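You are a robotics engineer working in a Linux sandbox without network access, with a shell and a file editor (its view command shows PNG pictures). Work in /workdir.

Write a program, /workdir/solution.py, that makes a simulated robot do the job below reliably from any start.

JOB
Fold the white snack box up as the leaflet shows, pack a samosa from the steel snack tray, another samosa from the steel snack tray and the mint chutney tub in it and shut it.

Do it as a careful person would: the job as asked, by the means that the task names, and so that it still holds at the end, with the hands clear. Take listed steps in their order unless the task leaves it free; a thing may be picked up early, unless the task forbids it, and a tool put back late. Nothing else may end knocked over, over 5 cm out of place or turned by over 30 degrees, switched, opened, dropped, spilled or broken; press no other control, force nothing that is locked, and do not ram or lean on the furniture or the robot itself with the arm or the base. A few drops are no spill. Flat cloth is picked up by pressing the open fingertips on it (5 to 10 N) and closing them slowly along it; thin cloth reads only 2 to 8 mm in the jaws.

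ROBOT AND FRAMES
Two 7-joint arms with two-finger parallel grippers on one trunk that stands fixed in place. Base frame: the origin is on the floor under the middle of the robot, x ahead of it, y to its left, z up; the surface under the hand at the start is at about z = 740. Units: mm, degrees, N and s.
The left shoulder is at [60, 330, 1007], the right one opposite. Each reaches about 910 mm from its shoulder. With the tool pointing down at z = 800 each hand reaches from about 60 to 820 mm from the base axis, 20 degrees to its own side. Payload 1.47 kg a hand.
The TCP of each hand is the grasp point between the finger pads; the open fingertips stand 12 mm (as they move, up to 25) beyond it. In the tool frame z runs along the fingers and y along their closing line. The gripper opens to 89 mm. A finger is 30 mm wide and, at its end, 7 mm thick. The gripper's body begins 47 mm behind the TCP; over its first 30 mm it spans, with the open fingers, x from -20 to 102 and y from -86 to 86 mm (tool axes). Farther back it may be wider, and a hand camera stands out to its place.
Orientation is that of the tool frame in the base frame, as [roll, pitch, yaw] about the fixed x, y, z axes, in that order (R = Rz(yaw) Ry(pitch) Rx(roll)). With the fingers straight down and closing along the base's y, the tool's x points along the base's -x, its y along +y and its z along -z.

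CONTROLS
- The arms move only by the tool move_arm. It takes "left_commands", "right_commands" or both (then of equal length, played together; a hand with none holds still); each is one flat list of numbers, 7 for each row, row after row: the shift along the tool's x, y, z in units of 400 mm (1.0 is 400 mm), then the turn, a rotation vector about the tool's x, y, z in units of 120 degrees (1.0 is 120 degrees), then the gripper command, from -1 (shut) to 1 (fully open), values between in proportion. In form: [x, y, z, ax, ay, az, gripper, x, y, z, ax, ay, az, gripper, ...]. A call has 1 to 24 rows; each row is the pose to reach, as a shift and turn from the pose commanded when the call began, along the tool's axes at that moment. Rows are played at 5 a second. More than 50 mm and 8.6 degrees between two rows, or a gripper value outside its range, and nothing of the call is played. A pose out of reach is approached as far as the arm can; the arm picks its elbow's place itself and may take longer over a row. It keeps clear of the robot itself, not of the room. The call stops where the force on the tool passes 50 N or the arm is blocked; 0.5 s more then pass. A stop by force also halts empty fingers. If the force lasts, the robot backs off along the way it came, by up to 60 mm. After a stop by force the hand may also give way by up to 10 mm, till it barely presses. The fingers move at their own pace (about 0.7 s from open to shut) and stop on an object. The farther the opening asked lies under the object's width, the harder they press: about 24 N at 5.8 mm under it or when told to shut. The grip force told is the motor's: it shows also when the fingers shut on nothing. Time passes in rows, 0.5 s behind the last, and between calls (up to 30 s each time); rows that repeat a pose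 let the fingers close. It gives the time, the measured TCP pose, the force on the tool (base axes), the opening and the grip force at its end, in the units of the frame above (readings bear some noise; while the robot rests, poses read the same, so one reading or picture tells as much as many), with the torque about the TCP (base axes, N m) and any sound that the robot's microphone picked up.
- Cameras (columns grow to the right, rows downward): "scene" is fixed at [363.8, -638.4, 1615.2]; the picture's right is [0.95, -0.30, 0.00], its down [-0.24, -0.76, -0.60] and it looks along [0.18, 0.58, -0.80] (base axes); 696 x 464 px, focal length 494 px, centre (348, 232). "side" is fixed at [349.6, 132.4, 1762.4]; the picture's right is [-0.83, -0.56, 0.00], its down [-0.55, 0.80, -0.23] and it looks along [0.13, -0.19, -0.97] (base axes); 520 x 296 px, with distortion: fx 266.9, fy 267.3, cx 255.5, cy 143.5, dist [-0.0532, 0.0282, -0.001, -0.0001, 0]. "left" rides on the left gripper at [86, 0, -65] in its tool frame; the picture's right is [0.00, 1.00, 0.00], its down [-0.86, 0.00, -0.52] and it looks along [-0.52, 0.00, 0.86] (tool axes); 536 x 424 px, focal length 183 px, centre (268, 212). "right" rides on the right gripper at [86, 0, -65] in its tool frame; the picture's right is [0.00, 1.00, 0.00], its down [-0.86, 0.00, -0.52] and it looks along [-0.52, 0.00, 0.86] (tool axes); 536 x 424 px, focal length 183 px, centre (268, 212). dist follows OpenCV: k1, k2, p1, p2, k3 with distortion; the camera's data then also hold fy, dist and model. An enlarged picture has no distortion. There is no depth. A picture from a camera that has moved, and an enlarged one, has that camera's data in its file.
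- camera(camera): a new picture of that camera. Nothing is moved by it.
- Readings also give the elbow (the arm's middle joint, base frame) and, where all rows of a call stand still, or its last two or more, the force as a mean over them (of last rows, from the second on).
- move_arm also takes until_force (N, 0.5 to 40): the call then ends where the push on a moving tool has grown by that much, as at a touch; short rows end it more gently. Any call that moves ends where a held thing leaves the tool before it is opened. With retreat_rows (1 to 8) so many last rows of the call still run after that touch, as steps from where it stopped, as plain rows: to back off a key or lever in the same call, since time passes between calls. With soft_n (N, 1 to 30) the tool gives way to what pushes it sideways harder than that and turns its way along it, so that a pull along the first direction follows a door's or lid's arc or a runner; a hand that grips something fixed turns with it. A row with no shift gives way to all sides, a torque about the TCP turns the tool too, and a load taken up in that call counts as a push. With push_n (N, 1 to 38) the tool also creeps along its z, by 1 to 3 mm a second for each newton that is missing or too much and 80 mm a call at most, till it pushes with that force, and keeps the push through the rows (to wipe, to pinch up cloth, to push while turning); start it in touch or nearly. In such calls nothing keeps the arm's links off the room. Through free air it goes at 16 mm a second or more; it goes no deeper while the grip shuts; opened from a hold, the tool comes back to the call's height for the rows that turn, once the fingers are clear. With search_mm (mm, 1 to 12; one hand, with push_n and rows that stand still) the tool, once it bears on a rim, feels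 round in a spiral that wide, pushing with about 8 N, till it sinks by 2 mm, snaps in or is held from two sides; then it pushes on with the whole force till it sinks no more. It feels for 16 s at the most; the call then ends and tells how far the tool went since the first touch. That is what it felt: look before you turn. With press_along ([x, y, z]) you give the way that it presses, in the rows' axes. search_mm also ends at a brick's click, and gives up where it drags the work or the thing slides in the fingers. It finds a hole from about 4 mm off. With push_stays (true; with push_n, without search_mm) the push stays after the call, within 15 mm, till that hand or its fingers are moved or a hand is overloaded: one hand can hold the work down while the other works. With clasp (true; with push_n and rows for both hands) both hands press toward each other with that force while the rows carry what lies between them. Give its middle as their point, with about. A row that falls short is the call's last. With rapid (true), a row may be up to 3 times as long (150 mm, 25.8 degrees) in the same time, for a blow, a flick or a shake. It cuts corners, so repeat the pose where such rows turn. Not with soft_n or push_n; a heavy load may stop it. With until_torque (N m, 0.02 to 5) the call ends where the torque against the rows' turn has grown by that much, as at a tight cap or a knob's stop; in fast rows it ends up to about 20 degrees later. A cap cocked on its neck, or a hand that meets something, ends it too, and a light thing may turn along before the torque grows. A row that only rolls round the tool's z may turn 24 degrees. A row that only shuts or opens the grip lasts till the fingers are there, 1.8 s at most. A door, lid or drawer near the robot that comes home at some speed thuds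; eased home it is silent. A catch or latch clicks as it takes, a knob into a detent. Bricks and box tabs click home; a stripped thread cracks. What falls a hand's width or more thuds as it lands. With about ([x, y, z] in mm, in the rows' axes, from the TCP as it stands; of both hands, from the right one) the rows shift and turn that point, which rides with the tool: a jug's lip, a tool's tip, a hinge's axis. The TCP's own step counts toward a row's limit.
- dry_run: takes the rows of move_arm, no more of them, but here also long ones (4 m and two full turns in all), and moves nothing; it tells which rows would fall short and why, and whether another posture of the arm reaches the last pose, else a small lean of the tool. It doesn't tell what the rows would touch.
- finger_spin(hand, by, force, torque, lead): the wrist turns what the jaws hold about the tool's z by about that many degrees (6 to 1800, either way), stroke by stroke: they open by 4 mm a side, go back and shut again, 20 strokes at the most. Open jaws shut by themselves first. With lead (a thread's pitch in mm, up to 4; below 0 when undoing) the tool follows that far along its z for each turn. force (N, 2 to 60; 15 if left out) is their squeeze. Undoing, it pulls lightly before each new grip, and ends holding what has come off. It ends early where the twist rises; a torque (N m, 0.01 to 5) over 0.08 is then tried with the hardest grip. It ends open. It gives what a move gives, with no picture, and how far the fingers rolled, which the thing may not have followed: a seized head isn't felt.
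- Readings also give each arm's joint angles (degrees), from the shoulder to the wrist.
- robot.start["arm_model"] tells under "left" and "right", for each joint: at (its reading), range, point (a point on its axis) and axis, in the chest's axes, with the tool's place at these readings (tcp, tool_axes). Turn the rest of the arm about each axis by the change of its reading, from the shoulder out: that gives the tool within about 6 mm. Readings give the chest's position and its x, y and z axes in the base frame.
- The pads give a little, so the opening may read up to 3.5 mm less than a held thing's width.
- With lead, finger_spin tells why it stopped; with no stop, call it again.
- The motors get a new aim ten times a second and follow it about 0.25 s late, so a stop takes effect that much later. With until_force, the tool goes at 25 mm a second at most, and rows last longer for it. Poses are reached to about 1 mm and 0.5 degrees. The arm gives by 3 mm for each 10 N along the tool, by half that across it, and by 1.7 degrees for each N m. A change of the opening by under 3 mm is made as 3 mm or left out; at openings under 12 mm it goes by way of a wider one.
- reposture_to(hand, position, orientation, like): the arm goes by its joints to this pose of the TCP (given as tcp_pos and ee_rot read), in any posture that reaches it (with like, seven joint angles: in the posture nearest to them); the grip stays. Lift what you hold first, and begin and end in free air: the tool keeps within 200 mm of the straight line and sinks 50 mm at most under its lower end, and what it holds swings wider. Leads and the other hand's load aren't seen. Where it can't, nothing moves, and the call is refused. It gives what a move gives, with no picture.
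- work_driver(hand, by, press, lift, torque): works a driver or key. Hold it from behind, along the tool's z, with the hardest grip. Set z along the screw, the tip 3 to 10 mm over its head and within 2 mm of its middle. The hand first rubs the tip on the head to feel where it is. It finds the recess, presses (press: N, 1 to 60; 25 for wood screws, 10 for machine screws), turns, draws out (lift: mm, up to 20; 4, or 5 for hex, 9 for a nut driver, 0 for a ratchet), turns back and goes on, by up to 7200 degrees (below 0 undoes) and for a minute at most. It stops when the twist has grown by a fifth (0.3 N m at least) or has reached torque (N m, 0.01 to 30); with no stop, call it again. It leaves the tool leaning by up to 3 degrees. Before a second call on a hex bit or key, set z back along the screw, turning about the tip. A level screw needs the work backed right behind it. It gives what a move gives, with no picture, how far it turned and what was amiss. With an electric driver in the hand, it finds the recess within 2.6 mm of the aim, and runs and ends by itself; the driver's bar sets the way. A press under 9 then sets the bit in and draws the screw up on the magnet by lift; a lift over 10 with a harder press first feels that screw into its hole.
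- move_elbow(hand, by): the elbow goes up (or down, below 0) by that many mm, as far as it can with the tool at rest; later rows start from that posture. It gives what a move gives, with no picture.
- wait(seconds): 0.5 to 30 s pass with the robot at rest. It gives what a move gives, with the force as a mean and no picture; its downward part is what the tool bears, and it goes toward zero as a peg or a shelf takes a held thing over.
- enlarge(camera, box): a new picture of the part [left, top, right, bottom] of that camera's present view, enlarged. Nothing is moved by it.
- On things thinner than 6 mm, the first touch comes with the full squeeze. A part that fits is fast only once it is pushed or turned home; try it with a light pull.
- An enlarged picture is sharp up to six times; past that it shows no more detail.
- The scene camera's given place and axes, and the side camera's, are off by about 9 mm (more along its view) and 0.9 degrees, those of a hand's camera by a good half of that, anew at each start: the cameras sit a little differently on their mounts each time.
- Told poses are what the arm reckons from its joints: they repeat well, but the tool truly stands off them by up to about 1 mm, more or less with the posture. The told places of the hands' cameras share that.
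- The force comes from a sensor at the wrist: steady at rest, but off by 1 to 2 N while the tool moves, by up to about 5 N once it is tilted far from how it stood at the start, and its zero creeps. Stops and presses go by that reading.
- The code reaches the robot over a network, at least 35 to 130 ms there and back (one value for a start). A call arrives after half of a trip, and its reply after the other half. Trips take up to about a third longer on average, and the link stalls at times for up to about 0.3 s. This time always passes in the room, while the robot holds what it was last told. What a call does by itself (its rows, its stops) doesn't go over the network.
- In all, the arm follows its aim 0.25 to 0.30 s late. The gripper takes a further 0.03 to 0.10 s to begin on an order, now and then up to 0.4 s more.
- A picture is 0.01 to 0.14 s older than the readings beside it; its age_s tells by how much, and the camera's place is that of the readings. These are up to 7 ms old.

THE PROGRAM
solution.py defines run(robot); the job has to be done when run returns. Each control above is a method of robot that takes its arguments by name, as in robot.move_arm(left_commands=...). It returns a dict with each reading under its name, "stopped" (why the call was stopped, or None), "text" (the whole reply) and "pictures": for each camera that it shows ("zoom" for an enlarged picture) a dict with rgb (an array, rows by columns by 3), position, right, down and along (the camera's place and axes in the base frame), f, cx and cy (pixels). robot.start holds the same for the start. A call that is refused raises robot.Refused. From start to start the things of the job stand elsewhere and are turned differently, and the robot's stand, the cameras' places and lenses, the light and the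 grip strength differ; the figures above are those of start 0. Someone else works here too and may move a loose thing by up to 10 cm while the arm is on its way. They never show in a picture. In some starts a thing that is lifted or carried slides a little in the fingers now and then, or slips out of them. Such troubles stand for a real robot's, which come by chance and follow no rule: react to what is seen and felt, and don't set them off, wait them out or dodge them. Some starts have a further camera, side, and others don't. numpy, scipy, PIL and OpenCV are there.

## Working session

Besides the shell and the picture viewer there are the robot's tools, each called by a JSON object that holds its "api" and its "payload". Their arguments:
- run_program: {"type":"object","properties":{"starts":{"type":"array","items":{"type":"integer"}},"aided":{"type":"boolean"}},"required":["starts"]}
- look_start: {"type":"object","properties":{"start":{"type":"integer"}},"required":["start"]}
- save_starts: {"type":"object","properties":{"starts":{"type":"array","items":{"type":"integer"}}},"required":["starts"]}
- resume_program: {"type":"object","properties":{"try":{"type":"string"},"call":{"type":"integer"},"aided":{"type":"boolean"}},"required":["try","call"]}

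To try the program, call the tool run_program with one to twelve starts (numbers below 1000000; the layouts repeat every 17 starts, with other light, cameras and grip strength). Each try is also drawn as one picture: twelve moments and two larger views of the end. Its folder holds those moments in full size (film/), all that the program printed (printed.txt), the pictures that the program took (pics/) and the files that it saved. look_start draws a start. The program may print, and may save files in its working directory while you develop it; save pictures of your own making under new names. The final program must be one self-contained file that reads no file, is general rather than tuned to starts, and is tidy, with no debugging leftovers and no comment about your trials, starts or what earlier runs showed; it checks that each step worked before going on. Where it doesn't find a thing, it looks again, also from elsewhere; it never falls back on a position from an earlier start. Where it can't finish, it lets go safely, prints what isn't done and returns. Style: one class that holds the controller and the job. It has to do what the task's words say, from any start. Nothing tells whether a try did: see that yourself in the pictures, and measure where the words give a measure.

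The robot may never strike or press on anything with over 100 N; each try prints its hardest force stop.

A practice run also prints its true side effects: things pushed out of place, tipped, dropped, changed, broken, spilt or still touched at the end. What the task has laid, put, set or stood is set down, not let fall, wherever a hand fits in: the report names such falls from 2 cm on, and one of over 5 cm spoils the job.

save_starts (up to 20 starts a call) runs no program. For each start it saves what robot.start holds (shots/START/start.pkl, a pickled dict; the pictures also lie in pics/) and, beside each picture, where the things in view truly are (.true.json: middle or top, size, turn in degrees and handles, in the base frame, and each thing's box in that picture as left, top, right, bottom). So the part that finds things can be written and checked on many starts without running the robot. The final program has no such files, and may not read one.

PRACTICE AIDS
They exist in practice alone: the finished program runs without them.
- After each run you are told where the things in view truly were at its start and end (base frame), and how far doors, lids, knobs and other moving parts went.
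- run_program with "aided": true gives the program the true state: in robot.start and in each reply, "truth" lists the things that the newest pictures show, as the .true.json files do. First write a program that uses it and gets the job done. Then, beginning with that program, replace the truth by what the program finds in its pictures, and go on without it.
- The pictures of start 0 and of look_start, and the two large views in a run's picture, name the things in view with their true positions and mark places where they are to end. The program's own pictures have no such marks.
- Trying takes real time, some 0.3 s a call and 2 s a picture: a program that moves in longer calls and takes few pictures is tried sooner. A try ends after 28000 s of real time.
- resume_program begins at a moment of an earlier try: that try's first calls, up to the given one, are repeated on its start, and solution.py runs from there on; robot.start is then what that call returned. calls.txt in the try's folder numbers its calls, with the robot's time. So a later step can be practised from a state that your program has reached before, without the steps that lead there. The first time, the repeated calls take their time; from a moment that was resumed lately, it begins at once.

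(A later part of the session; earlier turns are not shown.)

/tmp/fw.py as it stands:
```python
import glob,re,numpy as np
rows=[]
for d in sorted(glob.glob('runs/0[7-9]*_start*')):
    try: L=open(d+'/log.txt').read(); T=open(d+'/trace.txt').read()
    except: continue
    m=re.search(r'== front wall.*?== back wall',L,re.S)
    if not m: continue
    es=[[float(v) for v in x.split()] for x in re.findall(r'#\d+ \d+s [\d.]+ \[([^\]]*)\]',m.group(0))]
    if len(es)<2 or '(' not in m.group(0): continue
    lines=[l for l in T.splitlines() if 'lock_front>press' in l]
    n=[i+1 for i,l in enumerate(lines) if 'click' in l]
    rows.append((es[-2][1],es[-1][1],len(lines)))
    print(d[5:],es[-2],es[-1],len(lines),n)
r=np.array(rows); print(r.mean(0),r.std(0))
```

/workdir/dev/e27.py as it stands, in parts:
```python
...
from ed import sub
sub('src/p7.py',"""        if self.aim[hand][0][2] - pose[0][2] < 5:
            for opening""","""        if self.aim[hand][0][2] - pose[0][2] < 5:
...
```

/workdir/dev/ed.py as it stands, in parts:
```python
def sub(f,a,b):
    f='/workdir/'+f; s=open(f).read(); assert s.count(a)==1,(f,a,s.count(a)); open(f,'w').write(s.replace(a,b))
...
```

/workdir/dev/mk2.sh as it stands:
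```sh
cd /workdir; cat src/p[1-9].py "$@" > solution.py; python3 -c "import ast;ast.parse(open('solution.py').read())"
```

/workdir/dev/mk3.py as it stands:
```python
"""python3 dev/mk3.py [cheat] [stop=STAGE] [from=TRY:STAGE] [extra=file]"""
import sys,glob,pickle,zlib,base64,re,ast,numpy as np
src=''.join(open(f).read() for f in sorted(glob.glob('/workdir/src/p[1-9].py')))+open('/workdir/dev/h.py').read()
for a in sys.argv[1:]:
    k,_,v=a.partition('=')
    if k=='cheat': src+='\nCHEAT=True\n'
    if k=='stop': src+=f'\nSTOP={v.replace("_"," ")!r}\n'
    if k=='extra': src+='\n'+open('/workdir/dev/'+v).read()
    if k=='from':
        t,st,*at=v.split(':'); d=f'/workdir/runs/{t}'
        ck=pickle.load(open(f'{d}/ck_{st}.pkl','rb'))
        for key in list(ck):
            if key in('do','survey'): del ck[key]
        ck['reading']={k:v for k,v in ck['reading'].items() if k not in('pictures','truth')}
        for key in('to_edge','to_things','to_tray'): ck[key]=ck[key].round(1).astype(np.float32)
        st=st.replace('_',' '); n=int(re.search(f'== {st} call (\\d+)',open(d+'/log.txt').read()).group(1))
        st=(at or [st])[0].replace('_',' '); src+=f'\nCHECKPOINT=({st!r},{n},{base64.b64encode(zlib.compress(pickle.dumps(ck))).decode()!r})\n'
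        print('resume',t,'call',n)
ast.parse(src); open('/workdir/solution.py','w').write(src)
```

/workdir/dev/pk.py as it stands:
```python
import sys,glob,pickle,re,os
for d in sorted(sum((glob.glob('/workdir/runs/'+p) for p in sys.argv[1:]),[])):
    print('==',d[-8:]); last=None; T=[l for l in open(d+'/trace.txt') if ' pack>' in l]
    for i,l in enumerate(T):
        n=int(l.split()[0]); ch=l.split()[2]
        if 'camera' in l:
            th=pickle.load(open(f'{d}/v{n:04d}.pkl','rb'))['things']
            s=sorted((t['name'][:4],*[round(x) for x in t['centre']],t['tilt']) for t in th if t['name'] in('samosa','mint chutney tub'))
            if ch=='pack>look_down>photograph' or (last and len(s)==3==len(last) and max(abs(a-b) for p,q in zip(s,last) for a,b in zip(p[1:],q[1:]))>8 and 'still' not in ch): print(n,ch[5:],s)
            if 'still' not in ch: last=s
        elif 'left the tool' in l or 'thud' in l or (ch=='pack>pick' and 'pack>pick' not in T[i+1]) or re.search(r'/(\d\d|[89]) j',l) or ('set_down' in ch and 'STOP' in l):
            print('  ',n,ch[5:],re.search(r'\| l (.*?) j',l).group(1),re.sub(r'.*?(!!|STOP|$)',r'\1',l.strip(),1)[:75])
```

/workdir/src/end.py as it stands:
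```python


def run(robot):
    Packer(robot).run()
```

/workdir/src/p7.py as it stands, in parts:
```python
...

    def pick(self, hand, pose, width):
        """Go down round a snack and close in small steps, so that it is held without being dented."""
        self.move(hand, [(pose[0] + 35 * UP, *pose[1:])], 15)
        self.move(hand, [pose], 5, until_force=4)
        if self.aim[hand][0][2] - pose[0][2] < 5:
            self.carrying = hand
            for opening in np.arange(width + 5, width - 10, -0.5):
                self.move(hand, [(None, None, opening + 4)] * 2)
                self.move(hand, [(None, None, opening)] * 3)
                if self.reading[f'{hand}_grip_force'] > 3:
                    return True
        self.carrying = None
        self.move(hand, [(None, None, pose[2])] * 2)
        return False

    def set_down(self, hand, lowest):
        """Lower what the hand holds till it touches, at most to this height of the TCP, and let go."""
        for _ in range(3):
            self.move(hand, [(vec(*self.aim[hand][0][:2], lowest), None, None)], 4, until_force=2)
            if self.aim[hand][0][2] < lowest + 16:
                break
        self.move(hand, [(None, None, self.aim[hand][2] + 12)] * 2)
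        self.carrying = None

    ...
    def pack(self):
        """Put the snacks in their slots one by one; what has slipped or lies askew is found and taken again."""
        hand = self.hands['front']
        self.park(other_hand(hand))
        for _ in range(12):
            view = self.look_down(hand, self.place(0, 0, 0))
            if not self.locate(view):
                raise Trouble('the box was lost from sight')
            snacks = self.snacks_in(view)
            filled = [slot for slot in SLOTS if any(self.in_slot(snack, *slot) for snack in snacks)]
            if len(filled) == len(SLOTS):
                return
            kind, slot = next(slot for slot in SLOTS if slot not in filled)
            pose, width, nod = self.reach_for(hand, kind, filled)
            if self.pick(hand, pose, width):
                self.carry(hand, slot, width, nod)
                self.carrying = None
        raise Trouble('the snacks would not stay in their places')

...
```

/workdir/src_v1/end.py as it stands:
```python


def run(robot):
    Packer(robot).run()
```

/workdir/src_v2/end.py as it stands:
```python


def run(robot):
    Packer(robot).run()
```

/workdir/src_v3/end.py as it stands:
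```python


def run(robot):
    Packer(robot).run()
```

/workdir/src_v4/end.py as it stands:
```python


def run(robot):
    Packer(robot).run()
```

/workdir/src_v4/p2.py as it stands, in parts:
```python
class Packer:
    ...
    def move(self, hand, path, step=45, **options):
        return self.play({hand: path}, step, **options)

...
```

```bash
cd /workdir && python3 /tmp/fw.py | tail -9; cut -c1-200 runs/098_start174/log.txt; python3 dev/pk.py '098_start174' 2>/dev/null
```

```text
098_start170 [1.8, 2.2, 0.4] [1.5, 0.5, 0.3] 3 [2]
098_start172 [0.9, 1.8, 0.4] [-0.1, 0.9, 0.4] 3 [2]
098_start173 [-0.8, 1.3, 0.3] [-0.6, -1.9, 0.2] 3 [3]
098_start174 [1.3, 0.6, -0.2] [1.0, -2.1, -0.1] 3 [3]
098_start178 [-0.5, 0.7, -0.3] [-0.2, -1.2, -0.4] 3 [2]
098_start180 [-0.4, 0.7, 0.1] [0.3, -1.3, 0.1] 3 [2]
098_start183 [-0.4, 0.0, 0.0] [-0.5, -1.7, 0.1] 3 [2]
098_start185 [0.6, 2.4, 0.1] [0.6, -0.1, 0.0] 3 [2]
[ 1.05454545 -0.7969697   3.18181818] [0.75882322 1.02083889 0.75696945]
== sides call 17 t 27 ||  @408,-214,185
  #21 40s 1.00 [ 0.8 -0.3  0.2]
  move by [ 0. 40. -4.] [15. 22. 27. 27. 27. 25. 19. 15. 49. 73.]
  #32 68s 0.99 [ 0.7 -0.3 -0.8]
  #38 83s 0.99 [ 0.5 -1.2  0.4] NS:0(-0) NBE:0(+0) NFE:0(+0)
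  #53 123s 0.95 [ 0.5 -1.5 -0.6] NS:90(+0) NBE:-25(-1) NFE:-25(+2)
  #55 126s 0.92 [ 0.4 -1.4 -0.6] FS:0(-0) FBE:0(-0) FFE:0(+0)
  #77 176s 0.91 [ 0.5 -1.  -0.3] FS:91(-1) FBE:-20(+1) FFE:-20(+1)
== back ears call 77 t 176 || NS:90 NBE:-25 NFE:-25 FS:91 FBE:-20 FFE:-20 @413,-171,182
  #79 179s 0.91 [ 1.  -1.1 -0.4] FBE:-20(+1)
  #87 199s 0.88 [ 0.2 -0.8 -0.3] FBE:88(+3)
  #89 202s 0.88 [-0.2 -0.7 -0.2] NBE:-25(-0) FBE:88(+5)
  #97 222s 0.85 [ 0.3 -0.3 -0.3] NBE:89(+1) FBE:88(+5)
== front ears call 97 t 222 || NS:90 NBE:89 NFE:-25 FS:90 FBE:88 FFE:-20 @413,-171,182
  #102 230s 0.91 [-0.2 -0.3 -0.1]
  #108 242s 0.87 [ 0.8  0.2 -0.1] FFE:-20(+0)
  #116 263s 0.82 [ 0.6  0.4 -0.1] FFE:90(+2)
  #118 265s 0.88 [ 0.8  0.6 -0.1] NFE:-25(+0)
  #126 285s 0.83 [ 1.2  0.5 -0.2] NFE:89(+1)
== front wall call 126 t 285 || NS:91 NBE:89 NFE:89 FS:90 FBE:88 FFE:90 @411,-167,182
  #128 288s 0.84 [ 1.3  0.6 -0.2]
  #144 330s 0.91 [ 1.  -2.1 -0.1] front:41(-1) inn:44(+4)
== back wall call 164 t 369 || front:90 top:92 inn:88 NS:91 NBE:89 NFE:90 FS:90 FBE:88 FFE:90 @412,-167,182
  #169 379s 0.88 [ 0.6  0.3 -0.1]
  #174 389s 0.98 [ 1.1 -0.8  0.2]
  #188 426s 0.90 [ 1.   0.1 -0.5] back:32(-0)
== flap call 188 t 426 || front:90 top:90 inn:90 back:32 flap:1 NS:91 NBE:89 NFE:90 FS:90 FBE:88 FFE:90 @410,-166,182
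  #191 430s 0.89 [ 0.5 -0.4 -0.4]
  #197 443s 0.94 [ 1.2 -1.  -0.4] F:28(+0)
  #199 446s 0.95 [ 1.2 -1.3 -0.4] flap:1(-2)
  #215 480s 0.94 [ 1.6 -0.3 -0.4] flap:85(-2)
== far wing call 215 t 480 || F:28 front:90 top:90 inn:90 flap:85 NS:91 NBE:88 NFE:90 FS:90 FBE:88 FFE:90 @410,-167,182
  #217 483s 0.95 [ 1.1 -0.6 -0.4] FW:0(-2)
  #233 522s 0.94 [ 0.8 -0.4 -0.3] FW:95(+1)
== near wing call 233 t 522 || F:28 front:90 top:90 inn:90 flap:85 NS:91 NBE:88 NFE:90 FS:90 FW:95 FBE:88 FFE:90 @410,-167,182
  #235 524s 0.91 [ 1.2 -0.4 -0.3] NW:0(-0)
  #250 562s 0.89 [ 1.6  0.1 -0.5] NW:96(+0)
== packing call 250 t 562 || F:28 front:90 top:89 inn:90 flap:85 NS:91 NW:96 NBE:88 NFE:90 FS:90 FW:95 FBE:88 FFE:90 @410,-167,182
  #258 579s 0.90 [ 0.2 -0.4 -0.2] NBE:88(-4)
  #261 584s 0.87 [ 0.6  0.3 -0.2] NBE:88(-6) FFE:90(-5)
  #264 592s 0.94 [-0.1 -1.4 -0.2] FFE:90(-5)
  #293 635s 0.81 [-0.9 -2.8 -0.2] NS:91(+6) FFE:90(-5)
  #297 645s 0.92 [-0.1 -1.8 -0.2] FFE:90(-5)
  #312 672s 0.88 [ 0.  -2.1 -0.4] back:30(-7) FFE:90(-5)
  #316 682s 0.91 [ 0.3 -1.1 -0.2] FFE:90(-5)
  #385 771s 0.92 [ 0.1 -1.4 -0.2] FFE:90(-5)
  #425 825s 0.92 [ 0.1 -1.1 -0.2] FFE:90(-5)
  #460 873s 0.90 [ 0.2 -1.2 -0.2] FFE:90(-5)
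  #500 928s 0.92 [ 0.3 -1.2 -0.3] FFE:90(-5)
  #538 980s 0.92 [ 0.4 -0.9 -0.2] FFE:90(-5)
  #577 1031s 0.91 [ 1.6 -0.9 -0.3] FFE:90(-5)
  #581 1041s 0.91 [ 0.2 -1.1 -0.3] FFE:90(-5)
== lid call 581 t 1041 || front:90 top:89 inn:90 back:30 lid:-1 flap:84 NS:91 NW:96 NBE:88 NFE:90 FS:90 FW:95 FBE:88 FFE:90 @407,-161,182
  #584 1048s 0.90 [ 1.   0.6 -0.4] FFE:90(-5)
  #586 1051s 0.77 [ 0.7  2.  -0.5] NFE:90(-5) FFE:90(-5)
  #609 1112s 0.79 [ 0.6 -5.9 -0.3] back:88(+6) lid:92(-5) flap:88(-15) NBE:90(-5) NFE:90(-5) FBE:90(-5) FFE:90(-4)
The box is folded, packed and shut.
END 1118.6 || front:90 top:89 inn:90 back:88 lid:92 flap:88 NS:91 NW:96 NBE:90 NFE:90 FS:90 FW:95 FBE:90 FFE:90 @408,-157,182
== start174
264 look_down>photograph [('mint', 472, 237, 756, 0), ('samo', 552, 200, 754, 0), ('samo', 632, 175, 754, 0)]
   290 pick [-169.4 -357.8   12.1] F[0.3 0.2 0.1] w56.8/4 
   294 carry>set_down [47.6 13.3  9.3] F[ 0.1 -0.  -0.2] w56.3/3 STOP stopped in row 20 (left hand): the force on the tool changed by as muc
297 look_down>photograph [('mint', 472, 237, 756, 0), ('samo', 366, -186, 752, 0), ('samo', 634, 176, 754, 0)]
   309 pick [-240.7 -331.3    9.4] F[ 0.4 -0.1  0.4] w56.8/4 STOP stopped in row 3 (left hand): the held thing left the tool; the comman
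   313 carry>set_down [-46.   14.    7.2] F[ 0.2 -0.   0.7] w56.8/3 STOP stopped in row 20 (left hand): the force on the tool changed by as muc
316 look_down>photograph [('mint', 472, 237, 756, 0), ('samo', 366, -187, 752, 0), ('samo', 451, -174, 752, 0)]
   383 pick [ -78.5 -394.9   11.5] F[ 0.1 -0.1  0.3] w66.1/0 
385 look_down>photograph [('mint', 530, 224, 756, 0), ('samo', 366, -187, 752, 0), ('samo', 451, -174, 752, 0)]
   421 pick [-137.4 -381.6    9.2] F[ 0.1 -0.3  0.3] w50.5/27 
   422 carry [-136.7 -381.5   38.6] F[ 0.1 -0.2 -0.6] w50.5/28 
   423 carry [ -89.9 -257.7   78.9] F[-0.1  0.2 -0.1] w49.3/0 STOP stopped in row 9 (left hand): the held thing left the tool; the comman
425 look_down>photograph [('mint', 487, 142, 752, 0), ('samo', 366, -187, 752, 0), ('samo', 451, -174, 752, 0)]
   457 pick [ -93.5 -301.     8.6] F[-0.2 -0.5  0.3] w51.3/3 
460 look_down>photograph [('mint', 498, 125, 752, 0), ('samo', 366, -187, 752, 0), ('samo', 451, -174, 752, 0)]
   494 pick [-101.7 -284.1   10.2] F[-0.3 -0.4  0.2] w50.8/3 STOP stopped in row 3 (left hand): the held thing left the tool; the comman
   496 pick [-101.6 -283.9   10.3] F[-0.4 -0.4  0.5] w50.8/27 
   497 carry [-101.6 -283.8   39.9] F[-0.  -0.4 -0.5] w50.8/27 
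   498 carry [ -37.4 -118.3   80.3] F[-0.3 -0.5  0.2] w48.7/0 STOP stopped in row 10 (left hand): the held thing left the tool; the comma
500 look_down>photograph [('mint', 451, -2, 752, 0), ('samo', 366, -187, 752, 0), ('samo', 451, -174, 752, 0)]
   534 pick [ -51.4 -159.3    9.1] F[-0.  -0.7  0.7] w50.8/8 STOP stopped in row 3 (left hand): the held thing left the tool; the comman
   535 carry [ -51.3 -159.7   18.8] F[-0.3 -0.7 -0.4] w50.8/16 STOP stopped in row 2 (left hand): the held thing left the tool; the comman
   536 carry [ -51.7 -159.1   56.9] F[ 0.1 -0.4 -0.1] w49.9/0 STOP stopped in row 3 (left hand): the held thing left the tool; the comman
538 look_down>photograph [('mint', 450, -1, 752, 0), ('samo', 366, -187, 752, 0), ('samo', 451, -174, 752, 0)]
   574 pick [ -51.7 -160.5    8.6] F[-0.7 -0.8  0.2] w50.5/27 
   575 carry [ -51.5 -159.8   38.6] F[-0.4 -0.9 -0.6] w50.5/27 
   576 carry [ -1.5 -23.3  80.8] F[-0.4 -0.7 -0.4] w50.5/27 
   578 carry>set_down [ -2.3 -24.2  10.3] F[-0.7 -0.9  0.4] w50.5/27 STOP stopped in row 20 (left hand): the force on the tool changed by as muc
581 look_down>photograph [('mint', 405, -137, 754, 0), ('samo', 366, -187, 752, 0), ('samo', 451, -174, 752, 0)]
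```

```bash
cd /workdir && python3 dev/pk.py '098_*' 2>/dev/null | grep -v look_down | grep -v 'carry' | cut -c1-100
```

```text
== start170
   318 pick [-169.  -286.1    9.2] F[ 0.5 -0.2  1. ] w55.4/4 
   339 pick [-209.2 -211.4    9.3] F[ 0.3 -0.6  0.3] w56.6/4 
   382 pick [-134.4 -367.7    8.8] F[ 0.1 -0.5  0.4] w50.3/26 
== start172
   314 pick [  26.8 -328.6   11.2] F[-0.5 -0.1  0.4] w56.3/4 
   341 pick [ -45.9 -318.8    9. ] F[-0.3 -0.4  0.3] w56.8/3 STOP stopped in row 3 (left hand): the 
   384 pick [ 126.1 -344.1    8.5] F[-0.1  0.2  0.4] w50.1/26 
== start173
   284 pick [-192.5 -365.9    9.5] F[-1.   0.4  0.9] w54.9/4 STOP stopped in row 3 (left hand): the 
   299 pick [-241.5 -296.6   10.3] F[-1.1 -0.2  1.2] w56.7/3 
   342 pick [-149.3 -443.3    9.4] F[-0.9 -0.   0.8] w50.4/27 
== start174
   290 pick [-169.4 -357.8   12.1] F[0.3 0.2 0.1] w56.8/4 
   309 pick [-240.7 -331.3    9.4] F[ 0.4 -0.1  0.4] w56.8/4 STOP stopped in row 3 (left hand): the 
   383 pick [ -78.5 -394.9   11.5] F[ 0.1 -0.1  0.3] w66.1/0 
   421 pick [-137.4 -381.6    9.2] F[ 0.1 -0.3  0.3] w50.5/27 
   457 pick [ -93.5 -301.     8.6] F[-0.2 -0.5  0.3] w51.3/3 
   494 pick [-101.7 -284.1   10.2] F[-0.3 -0.4  0.2] w50.8/3 STOP stopped in row 3 (left hand): the 
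   496 pick [-101.6 -283.9   10.3] F[-0.4 -0.4  0.5] w50.8/27 
   534 pick [ -51.4 -159.3    9.1] F[-0.  -0.7  0.7] w50.8/8 STOP stopped in row 3 (left hand): the 
   574 pick [ -51.7 -160.5    8.6] F[-0.7 -0.8  0.2] w50.5/27 
== start178
   283 pick [-200.5 -447.7    9.4] F[-0.5 -0.7  0.2] w56.2/4 
   312 pick [-195.7 -365.2    8.9] F[-0.6 -0.9  0. ] w56.6/4 
   357 pick [-184.6 -267.4    9. ] F[-0.8 -0.9 -0.4] w50.3/22 
== start180
   311 pick [ -69.  -373.8    9.9] F[0.3 0.3 1. ] w56.7/4 
   336 pick [-121.4 -321.7   10. ] F[0.5 0.2 0.9] w56.4/4 
   379 pick [-189.7 -252.     8.6] F[0.5 0.6 0.6] w50.5/27 
== start183
   302 pick [  23.5 -416.3   10.1] F[-0.6 -0.1  0.5] w56.0/3 STOP stopped in row 3 (left hand): the 
   304 pick [  23.5 -416.5   10.3] F[-0.3  0.3  0.8] w55.6/5 
   327 pick [ -34.8 -354.2    9.7] F[-0.7 -0.   1. ] w56.8/3 
   372 pick [-102.8 -284.8    8.8] F[-0.5  0.2  0.7] w50.4/5 
== start185
   290 pick [-222.1 -266.1   10.2] F[-0.3  1.1  0. ] w55.0/3 
   315 pick [-277.2 -201.4   17.3] F[-0.4  1.1 -0.2] w55.4/3 
   341 pick [-53.3 -24.7   9.4] F[-0.2  1.  -0.3] w56.9/4 
   386 pick [-173.2 -338.3    9. ] F[-0.3  1.3  0.1] w50.3/4 
```

```bash
cd /workdir && awk '$1>=376 && $1<=385 || $1>=415 && $1<=425 || $1>=452 && $1<=460 || $1>=490 && $1<=500 || $1>=530 && $1<=538' runs/098_start174/trace.txt | sed 's/||.*@[0-9,-]*//' | cut -c1-250; cat runs/098_start174/printed.txt | tail; grep -n -i "slip\|slid" runs/098_start174/calls.txt | head
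```

```text
376 758s pack>pick move_arm | l [ -78.6 -394.9    7.4] F[ 0.1 -0.1  0.3] w42.9/0 j[-32. -14.] 
377 759s pack>pick move_arm | l [ -78.6 -394.8    7.9] F[ 0.2 -0.   0.3] w46.7/0 j[-32. -14.] 
378 760s pack>pick move_arm | l [ -78.6 -394.8    7.4] F[ 0.1 -0.   0.4] w42.9/0 j[-32. -14.] 
379 762s pack>pick move_arm | l [ -78.6 -394.8    7.8] F[ 0.2 -0.   0.3] w46.1/0 j[-32. -14.] 
380 763s pack>pick move_arm | l [ -78.6 -394.8    7.3] F[ 0.1 -0.1  0.2] w42.0/0 j[-32. -14.] 
381 764s pack>pick move_arm | l [ -78.6 -394.8    7.6] F[ 0.2 -0.   0.3] w44.7/0 j[-32. -14.] 
382 765s pack>pick move_arm | l [ -78.6 -394.8    7.3] F[ 0.1 -0.1  0.4] w42.0/0 j[-32. -14.] 
383 767s pack>pick move_arm | l [ -78.5 -394.9   11.5] F[ 0.1 -0.1  0.3] w66.1/0 j[-32. -14.] 
384 771s pack>look_down>hover>settle move_arm | l [ 26.6 -40.8 178.8] F[ 0.4 -0.1  0.3] w88.7/0 j[-16.  -3.] 
385 0s pack>look_down>photograph camera
415 811s pack>pick move_arm | l [-137.3 -381.5    8.9] F[-0.1 -0.1  0.1] w50.5/0 j[-32.  27.] 
416 812s pack>pick move_arm | l [-137.3 -381.5    9.4] F[-0.  -0.1  0. ] w53.6/0 j[-32.  27.] 
417 813s pack>pick move_arm | l [-137.3 -381.5    8.9] F[-0.  -0.2  0.1] w50.5/2 j[-32.  27.] 
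418 814s pack>pick move_arm | l [-137.3 -381.5    9.3] F[ 0.1 -0.1  0.2] w53.1/0 j[-32.  27.] 
419 816s pack>pick move_arm | l [-137.4 -381.6    9. ] F[-0.  -0.2  0.2] w50.5/3 j[-32.  27.] 
420 817s pack>pick move_arm | l [-137.4 -381.6    9.3] F[-0.  -0.1  0.1] w52.8/0 j[-32.  27.] 
421 818s pack>pick move_arm | l [-137.4 -381.6    9.2] F[ 0.1 -0.3  0.3] w50.5/27 j[-32.  27.] 
422 820s pack>carry move_arm | l [-136.7 -381.5   38.6] F[ 0.1 -0.2 -0.6] w50.5/28 j[-34.  30.] 
423 822s pack>carry move_arm | l [ -89.9 -257.7   78.9] F[-0.1  0.2 -0.1] w49.3/0 j[-32.  39.]  STOP stopped in row 9 (left hand): the held thing left the tool; the commanded pose is now the measured one
424 825s pack>look_down>hover>settle move_arm | l [ 28.  -41.9 177.7] F[ 0.1 -0.3  0.1] w88.4/0 j[-17.  -4.] 
425 0s pack>look_down>photograph camera
452 861s pack>pick move_arm | l [ -93.4 -300.8    9. ] F[-0.2 -0.3  0.3] w54.5/0 j[-26.  -4.] 
453 863s pack>pick move_arm | l [ -93.5 -300.9    8.5] F[-0.4 -0.4  0.4] w51.3/2 j[-26.  -4.] 
454 864s pack>pick move_arm | l [ -93.4 -300.9    9. ] F[-0.3 -0.3  0.2] w54.5/0 j[-26.  -4.] 
455 865s pack>pick move_arm | l [ -93.5 -300.9    8.6] F[-0.3 -0.4  0.5] w51.3/2 j[-26.  -4.] 
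456 866s pack>pick move_arm | l [ -93.5 -300.9    9. ] F[-0.3 -0.3  0.1] w53.9/0 j[-26.  -4.] 
457 868s pack>pick move_arm | l [ -93.5 -301.     8.6] F[-0.2 -0.5  0.3] w51.3/3 j[-26.  -4.] 
458 869s pack>carry move_arm | l [ -93.4 -300.8   38.5] F[-0.2 -0.3 -0.5] w50.8/1 j[-28.  -1.] 
459 873s pack>look_down>hover>settle move_arm | l [ 28.2 -42.  176.4] F[-0.1 -0.2  0.1] w88.7/0 j[-16.  -4.] 
460 0s pack>look_down>photograph camera
490 913s pack>pick move_arm | l [-101.7 -284.1    9.8] F[-0.2 -0.5  0.2] w50.8/0 j[-30.  70.] 
491 914s pack>pick move_arm | l [-101.7 -284.1   10.3] F[-0.3 -0.4  0.2] w53.6/0 j[-30.  70.] 
492 915s pack>pick move_arm | l [-101.7 -284.1    9.9] F[-0.2 -0.5  0.3] w50.8/3 j[-30.  70.] 
493 916s pack>pick move_arm | l [-101.7 -284.1   10.3] F[-0.3 -0.5  0.2] w53.1/0 j[-30.  70.] 
494 918s pack>pick move_arm | l [-101.7 -284.1   10.2] F[-0.3 -0.4  0.2] w50.8/3 j[-30.  70.]  STOP stopped in row 3 (left hand): the held thing left the tool; the commanded pose is now the measured one
495 919s pack>pick move_arm | l [-101.7 -284.1   10.6] F[-0.3 -0.5  0.3] w53.1/0 j[-30.  70.] 
496 920s pack>pick move_arm | l [-101.6 -283.9   10.3] F[-0.4 -0.4  0.5] w50.8/27 j[-30.  70.] 
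497 922s pack>carry move_arm | l [-101.6 -283.8   39.9] F[-0.  -0.4 -0.5] w50.8/27 j[-32.  73.] 
498 924s pack>carry move_arm | l [ -37.4 -118.3   80.3] F[-0.3 -0.5  0.2] w48.7/0 j[-20.  60.]  STOP stopped in row 10 (left hand): the held thing left the tool; the commanded pose is now the measured one
499 928s pack>look_down>hover>settle move_arm | l [ 27.7 -41.8 178.2] F[-0.3 -0.5 -0.1] w88.7/0 j[-7. -1.] 
500 0s pack>look_down>photograph camera
530 968s pack>pick move_arm | l [ -52.1 -159.7    8.8] F[-0.4 -0.6 -0.1] w50.8/0 j[-17.  76.] 
531 970s pack>pick move_arm | l [ -52.1 -159.7    9.3] F[-0.3 -0.5 -0.1] w53.6/0 j[-17.  76.] 
532 971s pack>pick move_arm | l [ -52.1 -159.7    8.8] F[-0.3 -0.5  0. ] w50.8/2 j[-17.  76.] 
533 972s pack>pick move_arm | l [ -52.1 -159.7    9.2] F[-0.3 -0.5  0. ] w53.1/0 j[-17.  76.] 
534 974s pack>pick move_arm | l [ -51.4 -159.3    9.1] F[-0.  -0.7  0.7] w50.8/8 j[-17.  76.]  STOP stopped in row 3 (left hand): the held thing left the tool; the commanded pose is now the measured one
535 974s pack>carry move_arm | l [ -51.3 -159.7   18.8] F[-0.3 -0.7 -0.4] w50.8/16 j[-18.  76.]  STOP stopped in row 2 (left hand): the held thing left the tool; the commanded pose is now the measured one
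536 975s pack>carry move_arm | l [ -51.7 -159.1   56.9] F[ 0.1 -0.4 -0.1] w49.9/0 j[-19.  78.]  STOP stopped in row 3 (left hand): the held thing left the tool; the commanded pose is now the measured one
537 980s pack>look_down>hover>settle move_arm | l [ 27.6 -41.9 177.8] F[-0.4 -0.7  0.1] w88.7/0 j[-2. -1.] 
538 0s pack>look_down>photograph camera
The box is folded, packed and shut.
END 1118.6 || front:90 top:89 inn:90 back:88 lid:92 flap:88 NS:91 NW:96 NBE:90 NFE:90 FS:90 FW:95 FBE:90 FFE:90 @408,-157,182
```

View /workdir/runs/098_start174/film.png

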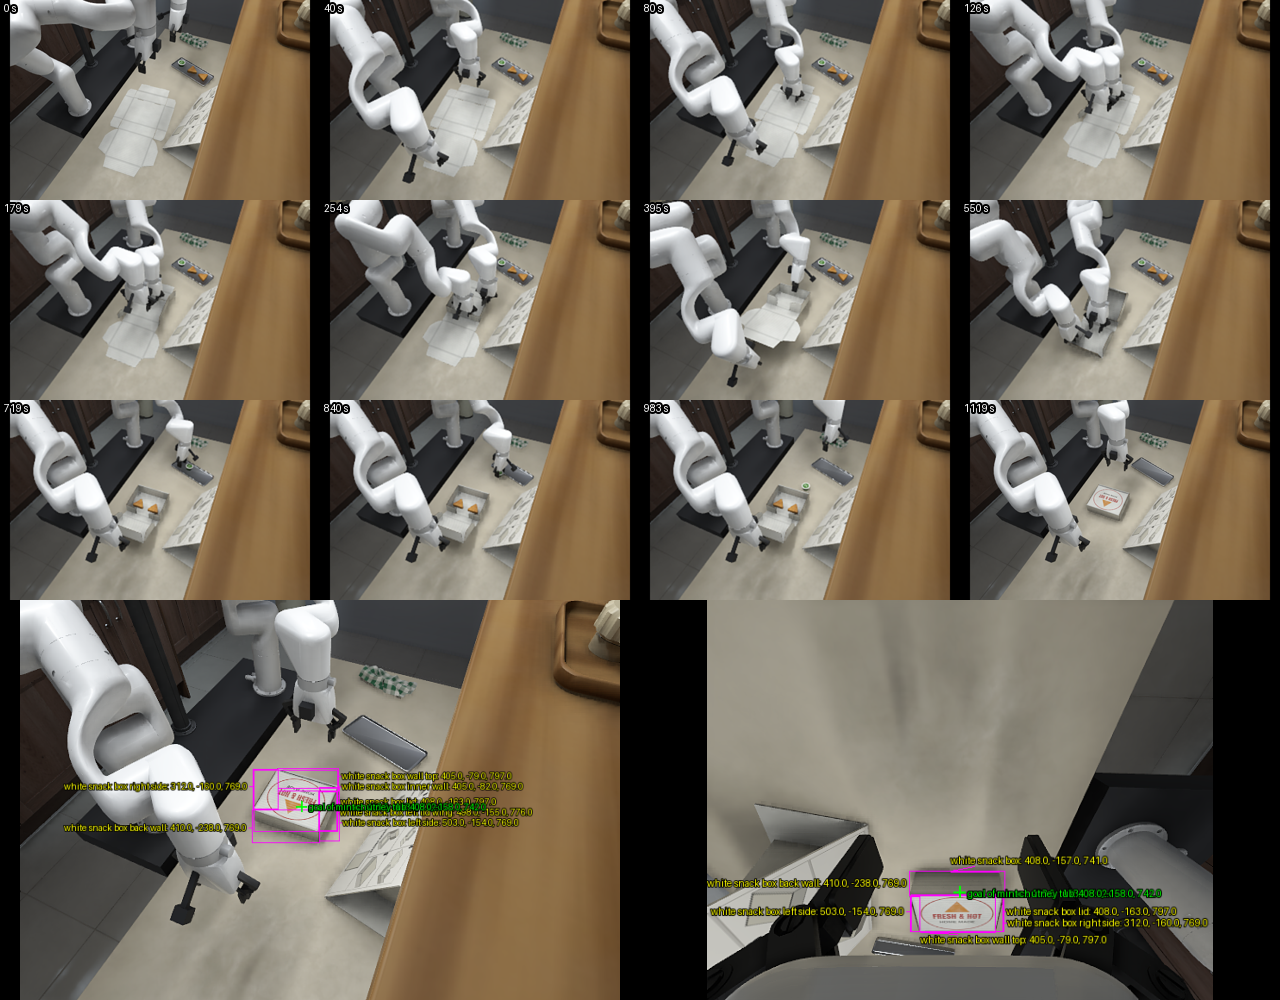

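```bash
cd /workdir && python3 - <<'E'
import sys; sys.path.insert(0,'dev')
from ed import *
sub('src/p7.py','''    def pick(self, hand, pose, width):
        """Go down round a snack and close in small steps, so that it is held without being dented."""
''','''    def pick(self, hand, pose, width, soft):
        """Go down round a snack and close on it; on a soft one in small steps, so that it is held without being dented."""
''')
sub('src/p7.py',"for opening in np.arange(width + 5, width - 10, -0.5):","for opening in np.arange(width + 5, width - 10, -0.5) if soft else [width - 7]:")
sub('src/p7.py',"if self.pick(hand, pose, width):","if self.pick(hand, pose, width, soft=kind == 'samosa'):")
sub('src/p7.py',"self.move(hand, [(None, None, self.aim[hand][2] + 12)] * 2)","self.move(hand, [(None, None, self.reading[f'{hand}_grip_width'] + 11)] * 2)")
E
python3 dev/mk3.py from=098_start174:packing; python3 dev/pk.py '09[3-8]_*' 2>/dev/null | grep '==\|carry.*left the tool' | grep -B1 carry
```

```text
resume 098_start174 call 250
== start139
   292 carry [-203.4 -373.7   23.1] F[ 0.   0.2 -0.2] w55.1/2 STOP stopped in row 2 (left hand): the held thing left the tool; the comman
```

{"api": "resume_program", "payload": {"try": "098_start174", "call": 250, "aided": true}}

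```text
start 174: the program ran to its end; ended at 810 s after 126 calls; force stops 0; side effects: none; picture: runs/099_start174/film.png
truly, at the start (base frame, mm): white snack box middle [408.0, -214.0, 741.0], turned -175.0 degrees; samosa middle [552.0, 200.0, 754.0], turned 127.0 degrees; white snack box inside top [408.0, -216.0, 742.0], turned -175.0 degrees; samosa middle [632.0, 175.0, 754.0], turned 77.0 degrees; mint chutney tub middle [472.0, 237.0, 756.0], turned 69.0 degrees; steel snack tray middle [556.0, 205.0, 746.0], turned 69.0 degrees; white snack box inner wall middle [392.0, -47.0, 741.0], turned to 0.0 degrees (shut 90.0, open 0.0); white snack box front wall middle [398.0, -107.0, 741.0], turned to -0.0 degrees (shut 90.0, open 0.0); white snack box left side middle [532.0, -203.0, 741.0], turned to 0.0 degrees (shut 90.0, open 0.0); white snack box wall top middle [395.0, -77.0, 741.0], turned to 0.0 degrees (shut 90.0, open 0.0); white snack box left front ear middle [521.0, -97.0, 741.0], turned to -0.0 degrees (shut 90.0, open 0.0); white snack box back wall middle [418.0, -322.0, 741.0], turned to -0.0 degrees (shut 90.0, open 0.0); white snack box right side middle [284.0, -226.0, 741.0], turned to -0.0 degrees (shut 90.0, open 0.0); white snack box right front ear middle [275.0, -120.0, 741.0], turned to -0.0 degrees (shut 90.0, open 0.0); white snack box left back ear middle [541.0, -309.0, 741.0], turned to 0.0 degrees (shut 90.0, open 0.0); snack box leaflet middle [717.0, -186.0, 873.0], turned -102.0 degrees
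truly, at the end (base frame, mm): white snack box middle [409.0, -157.0, 741.0], turned -178.0 degrees; white snack box inside top [409.0, -159.0, 742.0], turned -178.0 degrees; samosa middle [456.0, -172.0, 752.0], turned 2.0 degrees; mint chutney tub middle [407.0, -135.0, 754.0], turned 38.0 degrees; white snack box wall top middle [407.0, -80.0, 797.0], turned to 89.3 degrees (shut 90.0, open 0.0); white snack box lid flap middle [407.0, -86.0, 773.0], turned to 87.9 degrees (shut 90.0, open 0.0); white snack box front wall middle [407.0, -78.0, 769.0], turned to 89.5 degrees (shut 90.0, open 0.0); white snack box inner wall middle [407.0, -83.0, 769.0], turned to 89.9 degrees (shut 90.0, open 0.0); white snack box right front ear middle [340.0, -82.0, 768.0], turned to 89.6 degrees (shut 90.0, open 0.0); white snack box left front ear middle [473.0, -78.0, 769.0], turned to 89.6 degrees (shut 90.0, open 0.0); white snack box lid middle [409.0, -163.0, 797.0], turned to 92.0 degrees (shut 90.0, open 0.0); white snack box right lid wing middle [319.0, -162.0, 775.0], turned to 95.6 degrees (shut 90.0, open 0.0); white snack box left lid wing middle [500.0, -156.0, 775.0], turned to 95.1 degrees (shut 90.0, open 0.0); white snack box right side middle [314.0, -160.0, 769.0], turned to 90.9 degrees (shut 90.0, open 0.0); white snack box left side middle [505.0, -154.0, 769.0], turned to 90.3 degrees (shut 90.0, open 0.0); white snack box back wall middle [412.0, -238.0, 769.0], turned to 87.9 degrees (shut 90.0, open 0.0)
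truly, parts that move: white snack box inner wall turns from 90 (shut) to 0 (open) degrees: 0 at the start, 0 to 140.4 on the way, 89.9 at the end; white snack box front wall turns from 90 (shut) to 0 (open) degrees: -0 at the start, -0.1 to 90.6 on the way, 89.5 at the end; white snack box left side turns from 90 (shut) to 0 (open) degrees: 0 at the start, 0 to 154.3 on the way, 90.3 at the end; white snack box wall top turns from 90 (shut) to 0 (open) degrees: 0 at the start, 0 to 93 on the way, 89.3 at the end; white snack box left front ear turns from 90 (shut) to 0 (open) degrees: -0 at the start, -45.3 to 154.2 on the way, 89.6 at the end; white snack box back wall turns from 90 (shut) to 0 (open) degrees: -0 at the start, -0 to 90.4 on the way, 87.9 at the end; white snack box right side turns from 90 (shut) to 0 (open) degrees: -0 at the start, -0 to 155.5 on the way, 90.9 at the end; white snack box right front ear turns from 90 (shut) to 0 (open) degrees: -0 at the start, -50.9 to 153.7 on the way, 89.6 at the end
The box is folded, packed and shut.
END 809.9 || front:90 top:89 inn:90 back:88 lid:92 flap:88 NS:91 NW:96 NBE:90 NFE:90 FS:90 FW:95 FBE:87 FFE:90 @409,-157,182
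```

```bash
cd /workdir && python3 dev/pk.py '099_*' 2>/dev/null; grep 'pack>' runs/099_start174/trace.txt | tail -32 | sed 's/||.*@[0-9,-]*//' | cut -c1-200
```

```text
== start174
264 look_down>photograph [('mint', 472, 237, 756, 0), ('samo', 552, 200, 754, 0), ('samo', 632, 175, 754, 0)]
   286 pick [-167.6 -358.9    9.4] F[0.3 0.1 0.4] w56.8/2 STOP stopped in row 3 (left hand): the held thing left the tool; the comman
   290 pick [-167.6 -358.9    9.8] F[ 0.7 -0.   2.8] w56.8/4 
   294 carry>set_down [45.7 14.   7.4] F[-0.2 -0.1  0.7] w56.3/4 STOP stopped in row 20 (left hand): the force on the tool changed by as muc
297 look_down>photograph [('mint', 472, 237, 756, 0), ('samo', 367, -188, 752, 0), ('samo', 634, 175, 754, 0)]
   311 pick [-239.5 -330.8   10.5] F[ 0.3 -0.   0.3] w56.8/4 
   315 carry>set_down [-48.1  14.4  10.8] F[ 0.2  0.2 -0.2] w56.3/4 STOP stopped in row 20 (left hand): the force on the tool changed by as muc
318 look_down>photograph [('mint', 472, 237, 756, 0), ('samo', 367, -188, 752, 0), ('samo', 454, -175, 752, 0)]
   327 pick [ -77.2 -396.6   12.1] F[ 0.3 -0.2  0.2] w66.1/0 
329 look_down>photograph [('mint', 530, 224, 756, 0), ('samo', 367, -188, 752, 0), ('samo', 454, -175, 752, 0)]
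   336 pick [-136.  -381.6    9.4] F[ 0.4 -0.3  0.4] w50.8/18 
   337 pick [-136.  -381.6    9.4] F[ 0.3 -0.4  0.4] w50.8/18 
   338 carry [-135.9 -381.3   39.4] F[ 0.2 -0.  -0.2] w50.8/18 
   339 carry [  0.  -23.9  81.4] F[ 0.2  0.2 -0.3] w50.8/18 
   341 carry>set_down [  0.3 -23.3   7.6] F[0.2 0.4 0.6] w50.8/18 STOP stopped in row 20 (left hand): the force on the tool changed by as muc
344 look_down>photograph [('mint', 406, -138, 754, 0), ('samo', 367, -187, 752, 0), ('samo', 454, -174, 752, 0)]
313 675s pack>carry move_arm | l [-47.6  14.4  83.2] F[ 0.5 -0.  -0.1] w56.8/4 j[-28.  42.] 
314 0s pack>carry>still_there>photograph camera
315 680s pack>carry>set_down move_arm | l [-48.1  14.4  10.8] F[ 0.2  0.2 -0.2] w56.3/4 j[-27.  40.]  STOP stopped in row 20 (left hand): the force on the tool changed by as much as was asked; the com
316 681s pack>carry>set_down move_arm | l [-48.1  14.4  13.3] F[0.3 0.1 0.3] w67.3/0 j[-27.  40.] 
317 685s pack>look_down>hover>settle move_arm | l [ 27.6 -42.4 178.2] F[ 0.2 -0.1  0. ] w88.7/0 j[-23.  -6.] 
318 0s pack>look_down>photograph camera
319 689s pack>reach_for>look_down>hover>settle move_arm | l [-113.8 -375.8  177.8] F[0.2 0.2 0.2] w88.7/0 j[-39.  -1.] 
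320 0s pack>reach_for>look_down>photograph camera
321 692s pack>reach_for move_arm | l [ -76.8 -397.1   86.7] F[ 0.2 -0.   0.1] w66.1/0 j[-38.  -4.] 
322 0s pack>reach_for>photograph camera
323 693s pack>pick move_arm | l [ -77.3 -396.1   46.5] F[ 0.1 -0.3  0.2] w66.1/0 j[-36.  -9.] 
324 695s pack>pick move_arm | l [ -77.2 -396.6   12. ] F[ 0.3 -0.1  0.2] w66.1/0 j[-32. -14.] 
325 697s pack>pick move_arm | l [ -77.2 -396.6    8.7] F[ 0.2 -0.1  0.1] w48.1/0 j[-32. -14.] 
326 698s pack>pick move_arm | l [ -77.2 -396.6    8.2] F[ 0.3 -0.1  0.2] w44.1/0 j[-32. -14.] 
327 699s pack>pick move_arm | l [ -77.2 -396.6   12.1] F[ 0.3 -0.2  0.2] w66.1/0 j[-32. -14.] 
328 703s pack>look_down>hover>settle move_arm | l [ 28.7 -41.5 178.9] F[ 0.3 -0.1  0. ] w88.7/0 j[-18.  -4.] 
329 0s pack>look_down>photograph camera
330 706s pack>reach_for>look_down>hover>settle move_arm | l [-113.9 -376.7  177.9] F[ 0.1 -0.   0.4] w88.7/0 j[-34.  -1.] 
331 0s pack>reach_for>look_down>photograph camera
332 710s pack>reach_for move_arm | l [-135.4 -381.8   86.8] F[ 0.1 -0.3  0.1] w66.1/0 j[-39.  33.] 
333 0s pack>reach_for>photograph camera
334 712s pack>pick move_arm | l [-136.2 -382.5   47.4] F[ 0.3 -0.   0.2] w66.1/0 j[-36.  30.] 
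335 714s pack>pick move_arm | l [-135.9 -381.6   12. ] F[ 0.3 -0.2  0.1] w66.1/0 j[-32.  26.] 
336 715s pack>pick move_arm | l [-136.  -381.6    9.4] F[ 0.4 -0.3  0.4] w50.8/18 j[-32.  26.] 
337 716s pack>pick move_arm | l [-136.  -381.6    9.4] F[ 0.3 -0.4  0.4] w50.8/18 j[-32.  26.] 
338 718s pack>carry move_arm | l [-135.9 -381.3   39.4] F[ 0.2 -0.  -0.2] w50.8/18 j[-35.  29.] 
339 723s pack>carry move_arm | l [  0.  -23.9  81.4] F[ 0.2  0.2 -0.3] w50.8/18 j[-21.  47.] 
340 0s pack>carry>still_there>photograph camera
341 728s pack>carry>set_down move_arm | l [  0.3 -23.3   7.6] F[0.2 0.4 0.6] w50.8/18 j[-18.  45.]  STOP stopped in row 20 (left hand): the force on the tool changed by as much as was asked; the comma
342 729s pack>carry>set_down move_arm | l [ -0.7 -23.9   9.4] F[0.3 0.1 0. ] w61.2/0 j[-18.  45.] 
343 733s pack>look_down>hover>settle move_arm | l [ 26.6 -42.3 177.8] F[0.2 0.1 0.2] w88.7/0 j[-11.  -2.] 
344 0s pack>look_down>photograph camera
```

```bash
cd /workdir && rm -rf src_v4 && cp -r src src_v4 && sh dev/mk2.sh src/end.py && cp solution.py dev/final_v2.py && wc solution.py && grep -n "open(\|pickle\|truth\|print(" solution.py; awk 'length>130' solution.py | wc -l; python3 -m pyflakes solution.py 2>&1 | head
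```

```text
 1534  9772 81755 solution.py
1514:                print(f'{stage}: {trouble}; trying again')
1524:            print('The box is folded, packed and shut.')
1526:            print(f'Stopped: {trouble}. Not done: {", ".join(left)}.')
1530:            print(f'The hands could not be taken clear: {trouble}.')
0
python3.13: No module named pyflakes
```

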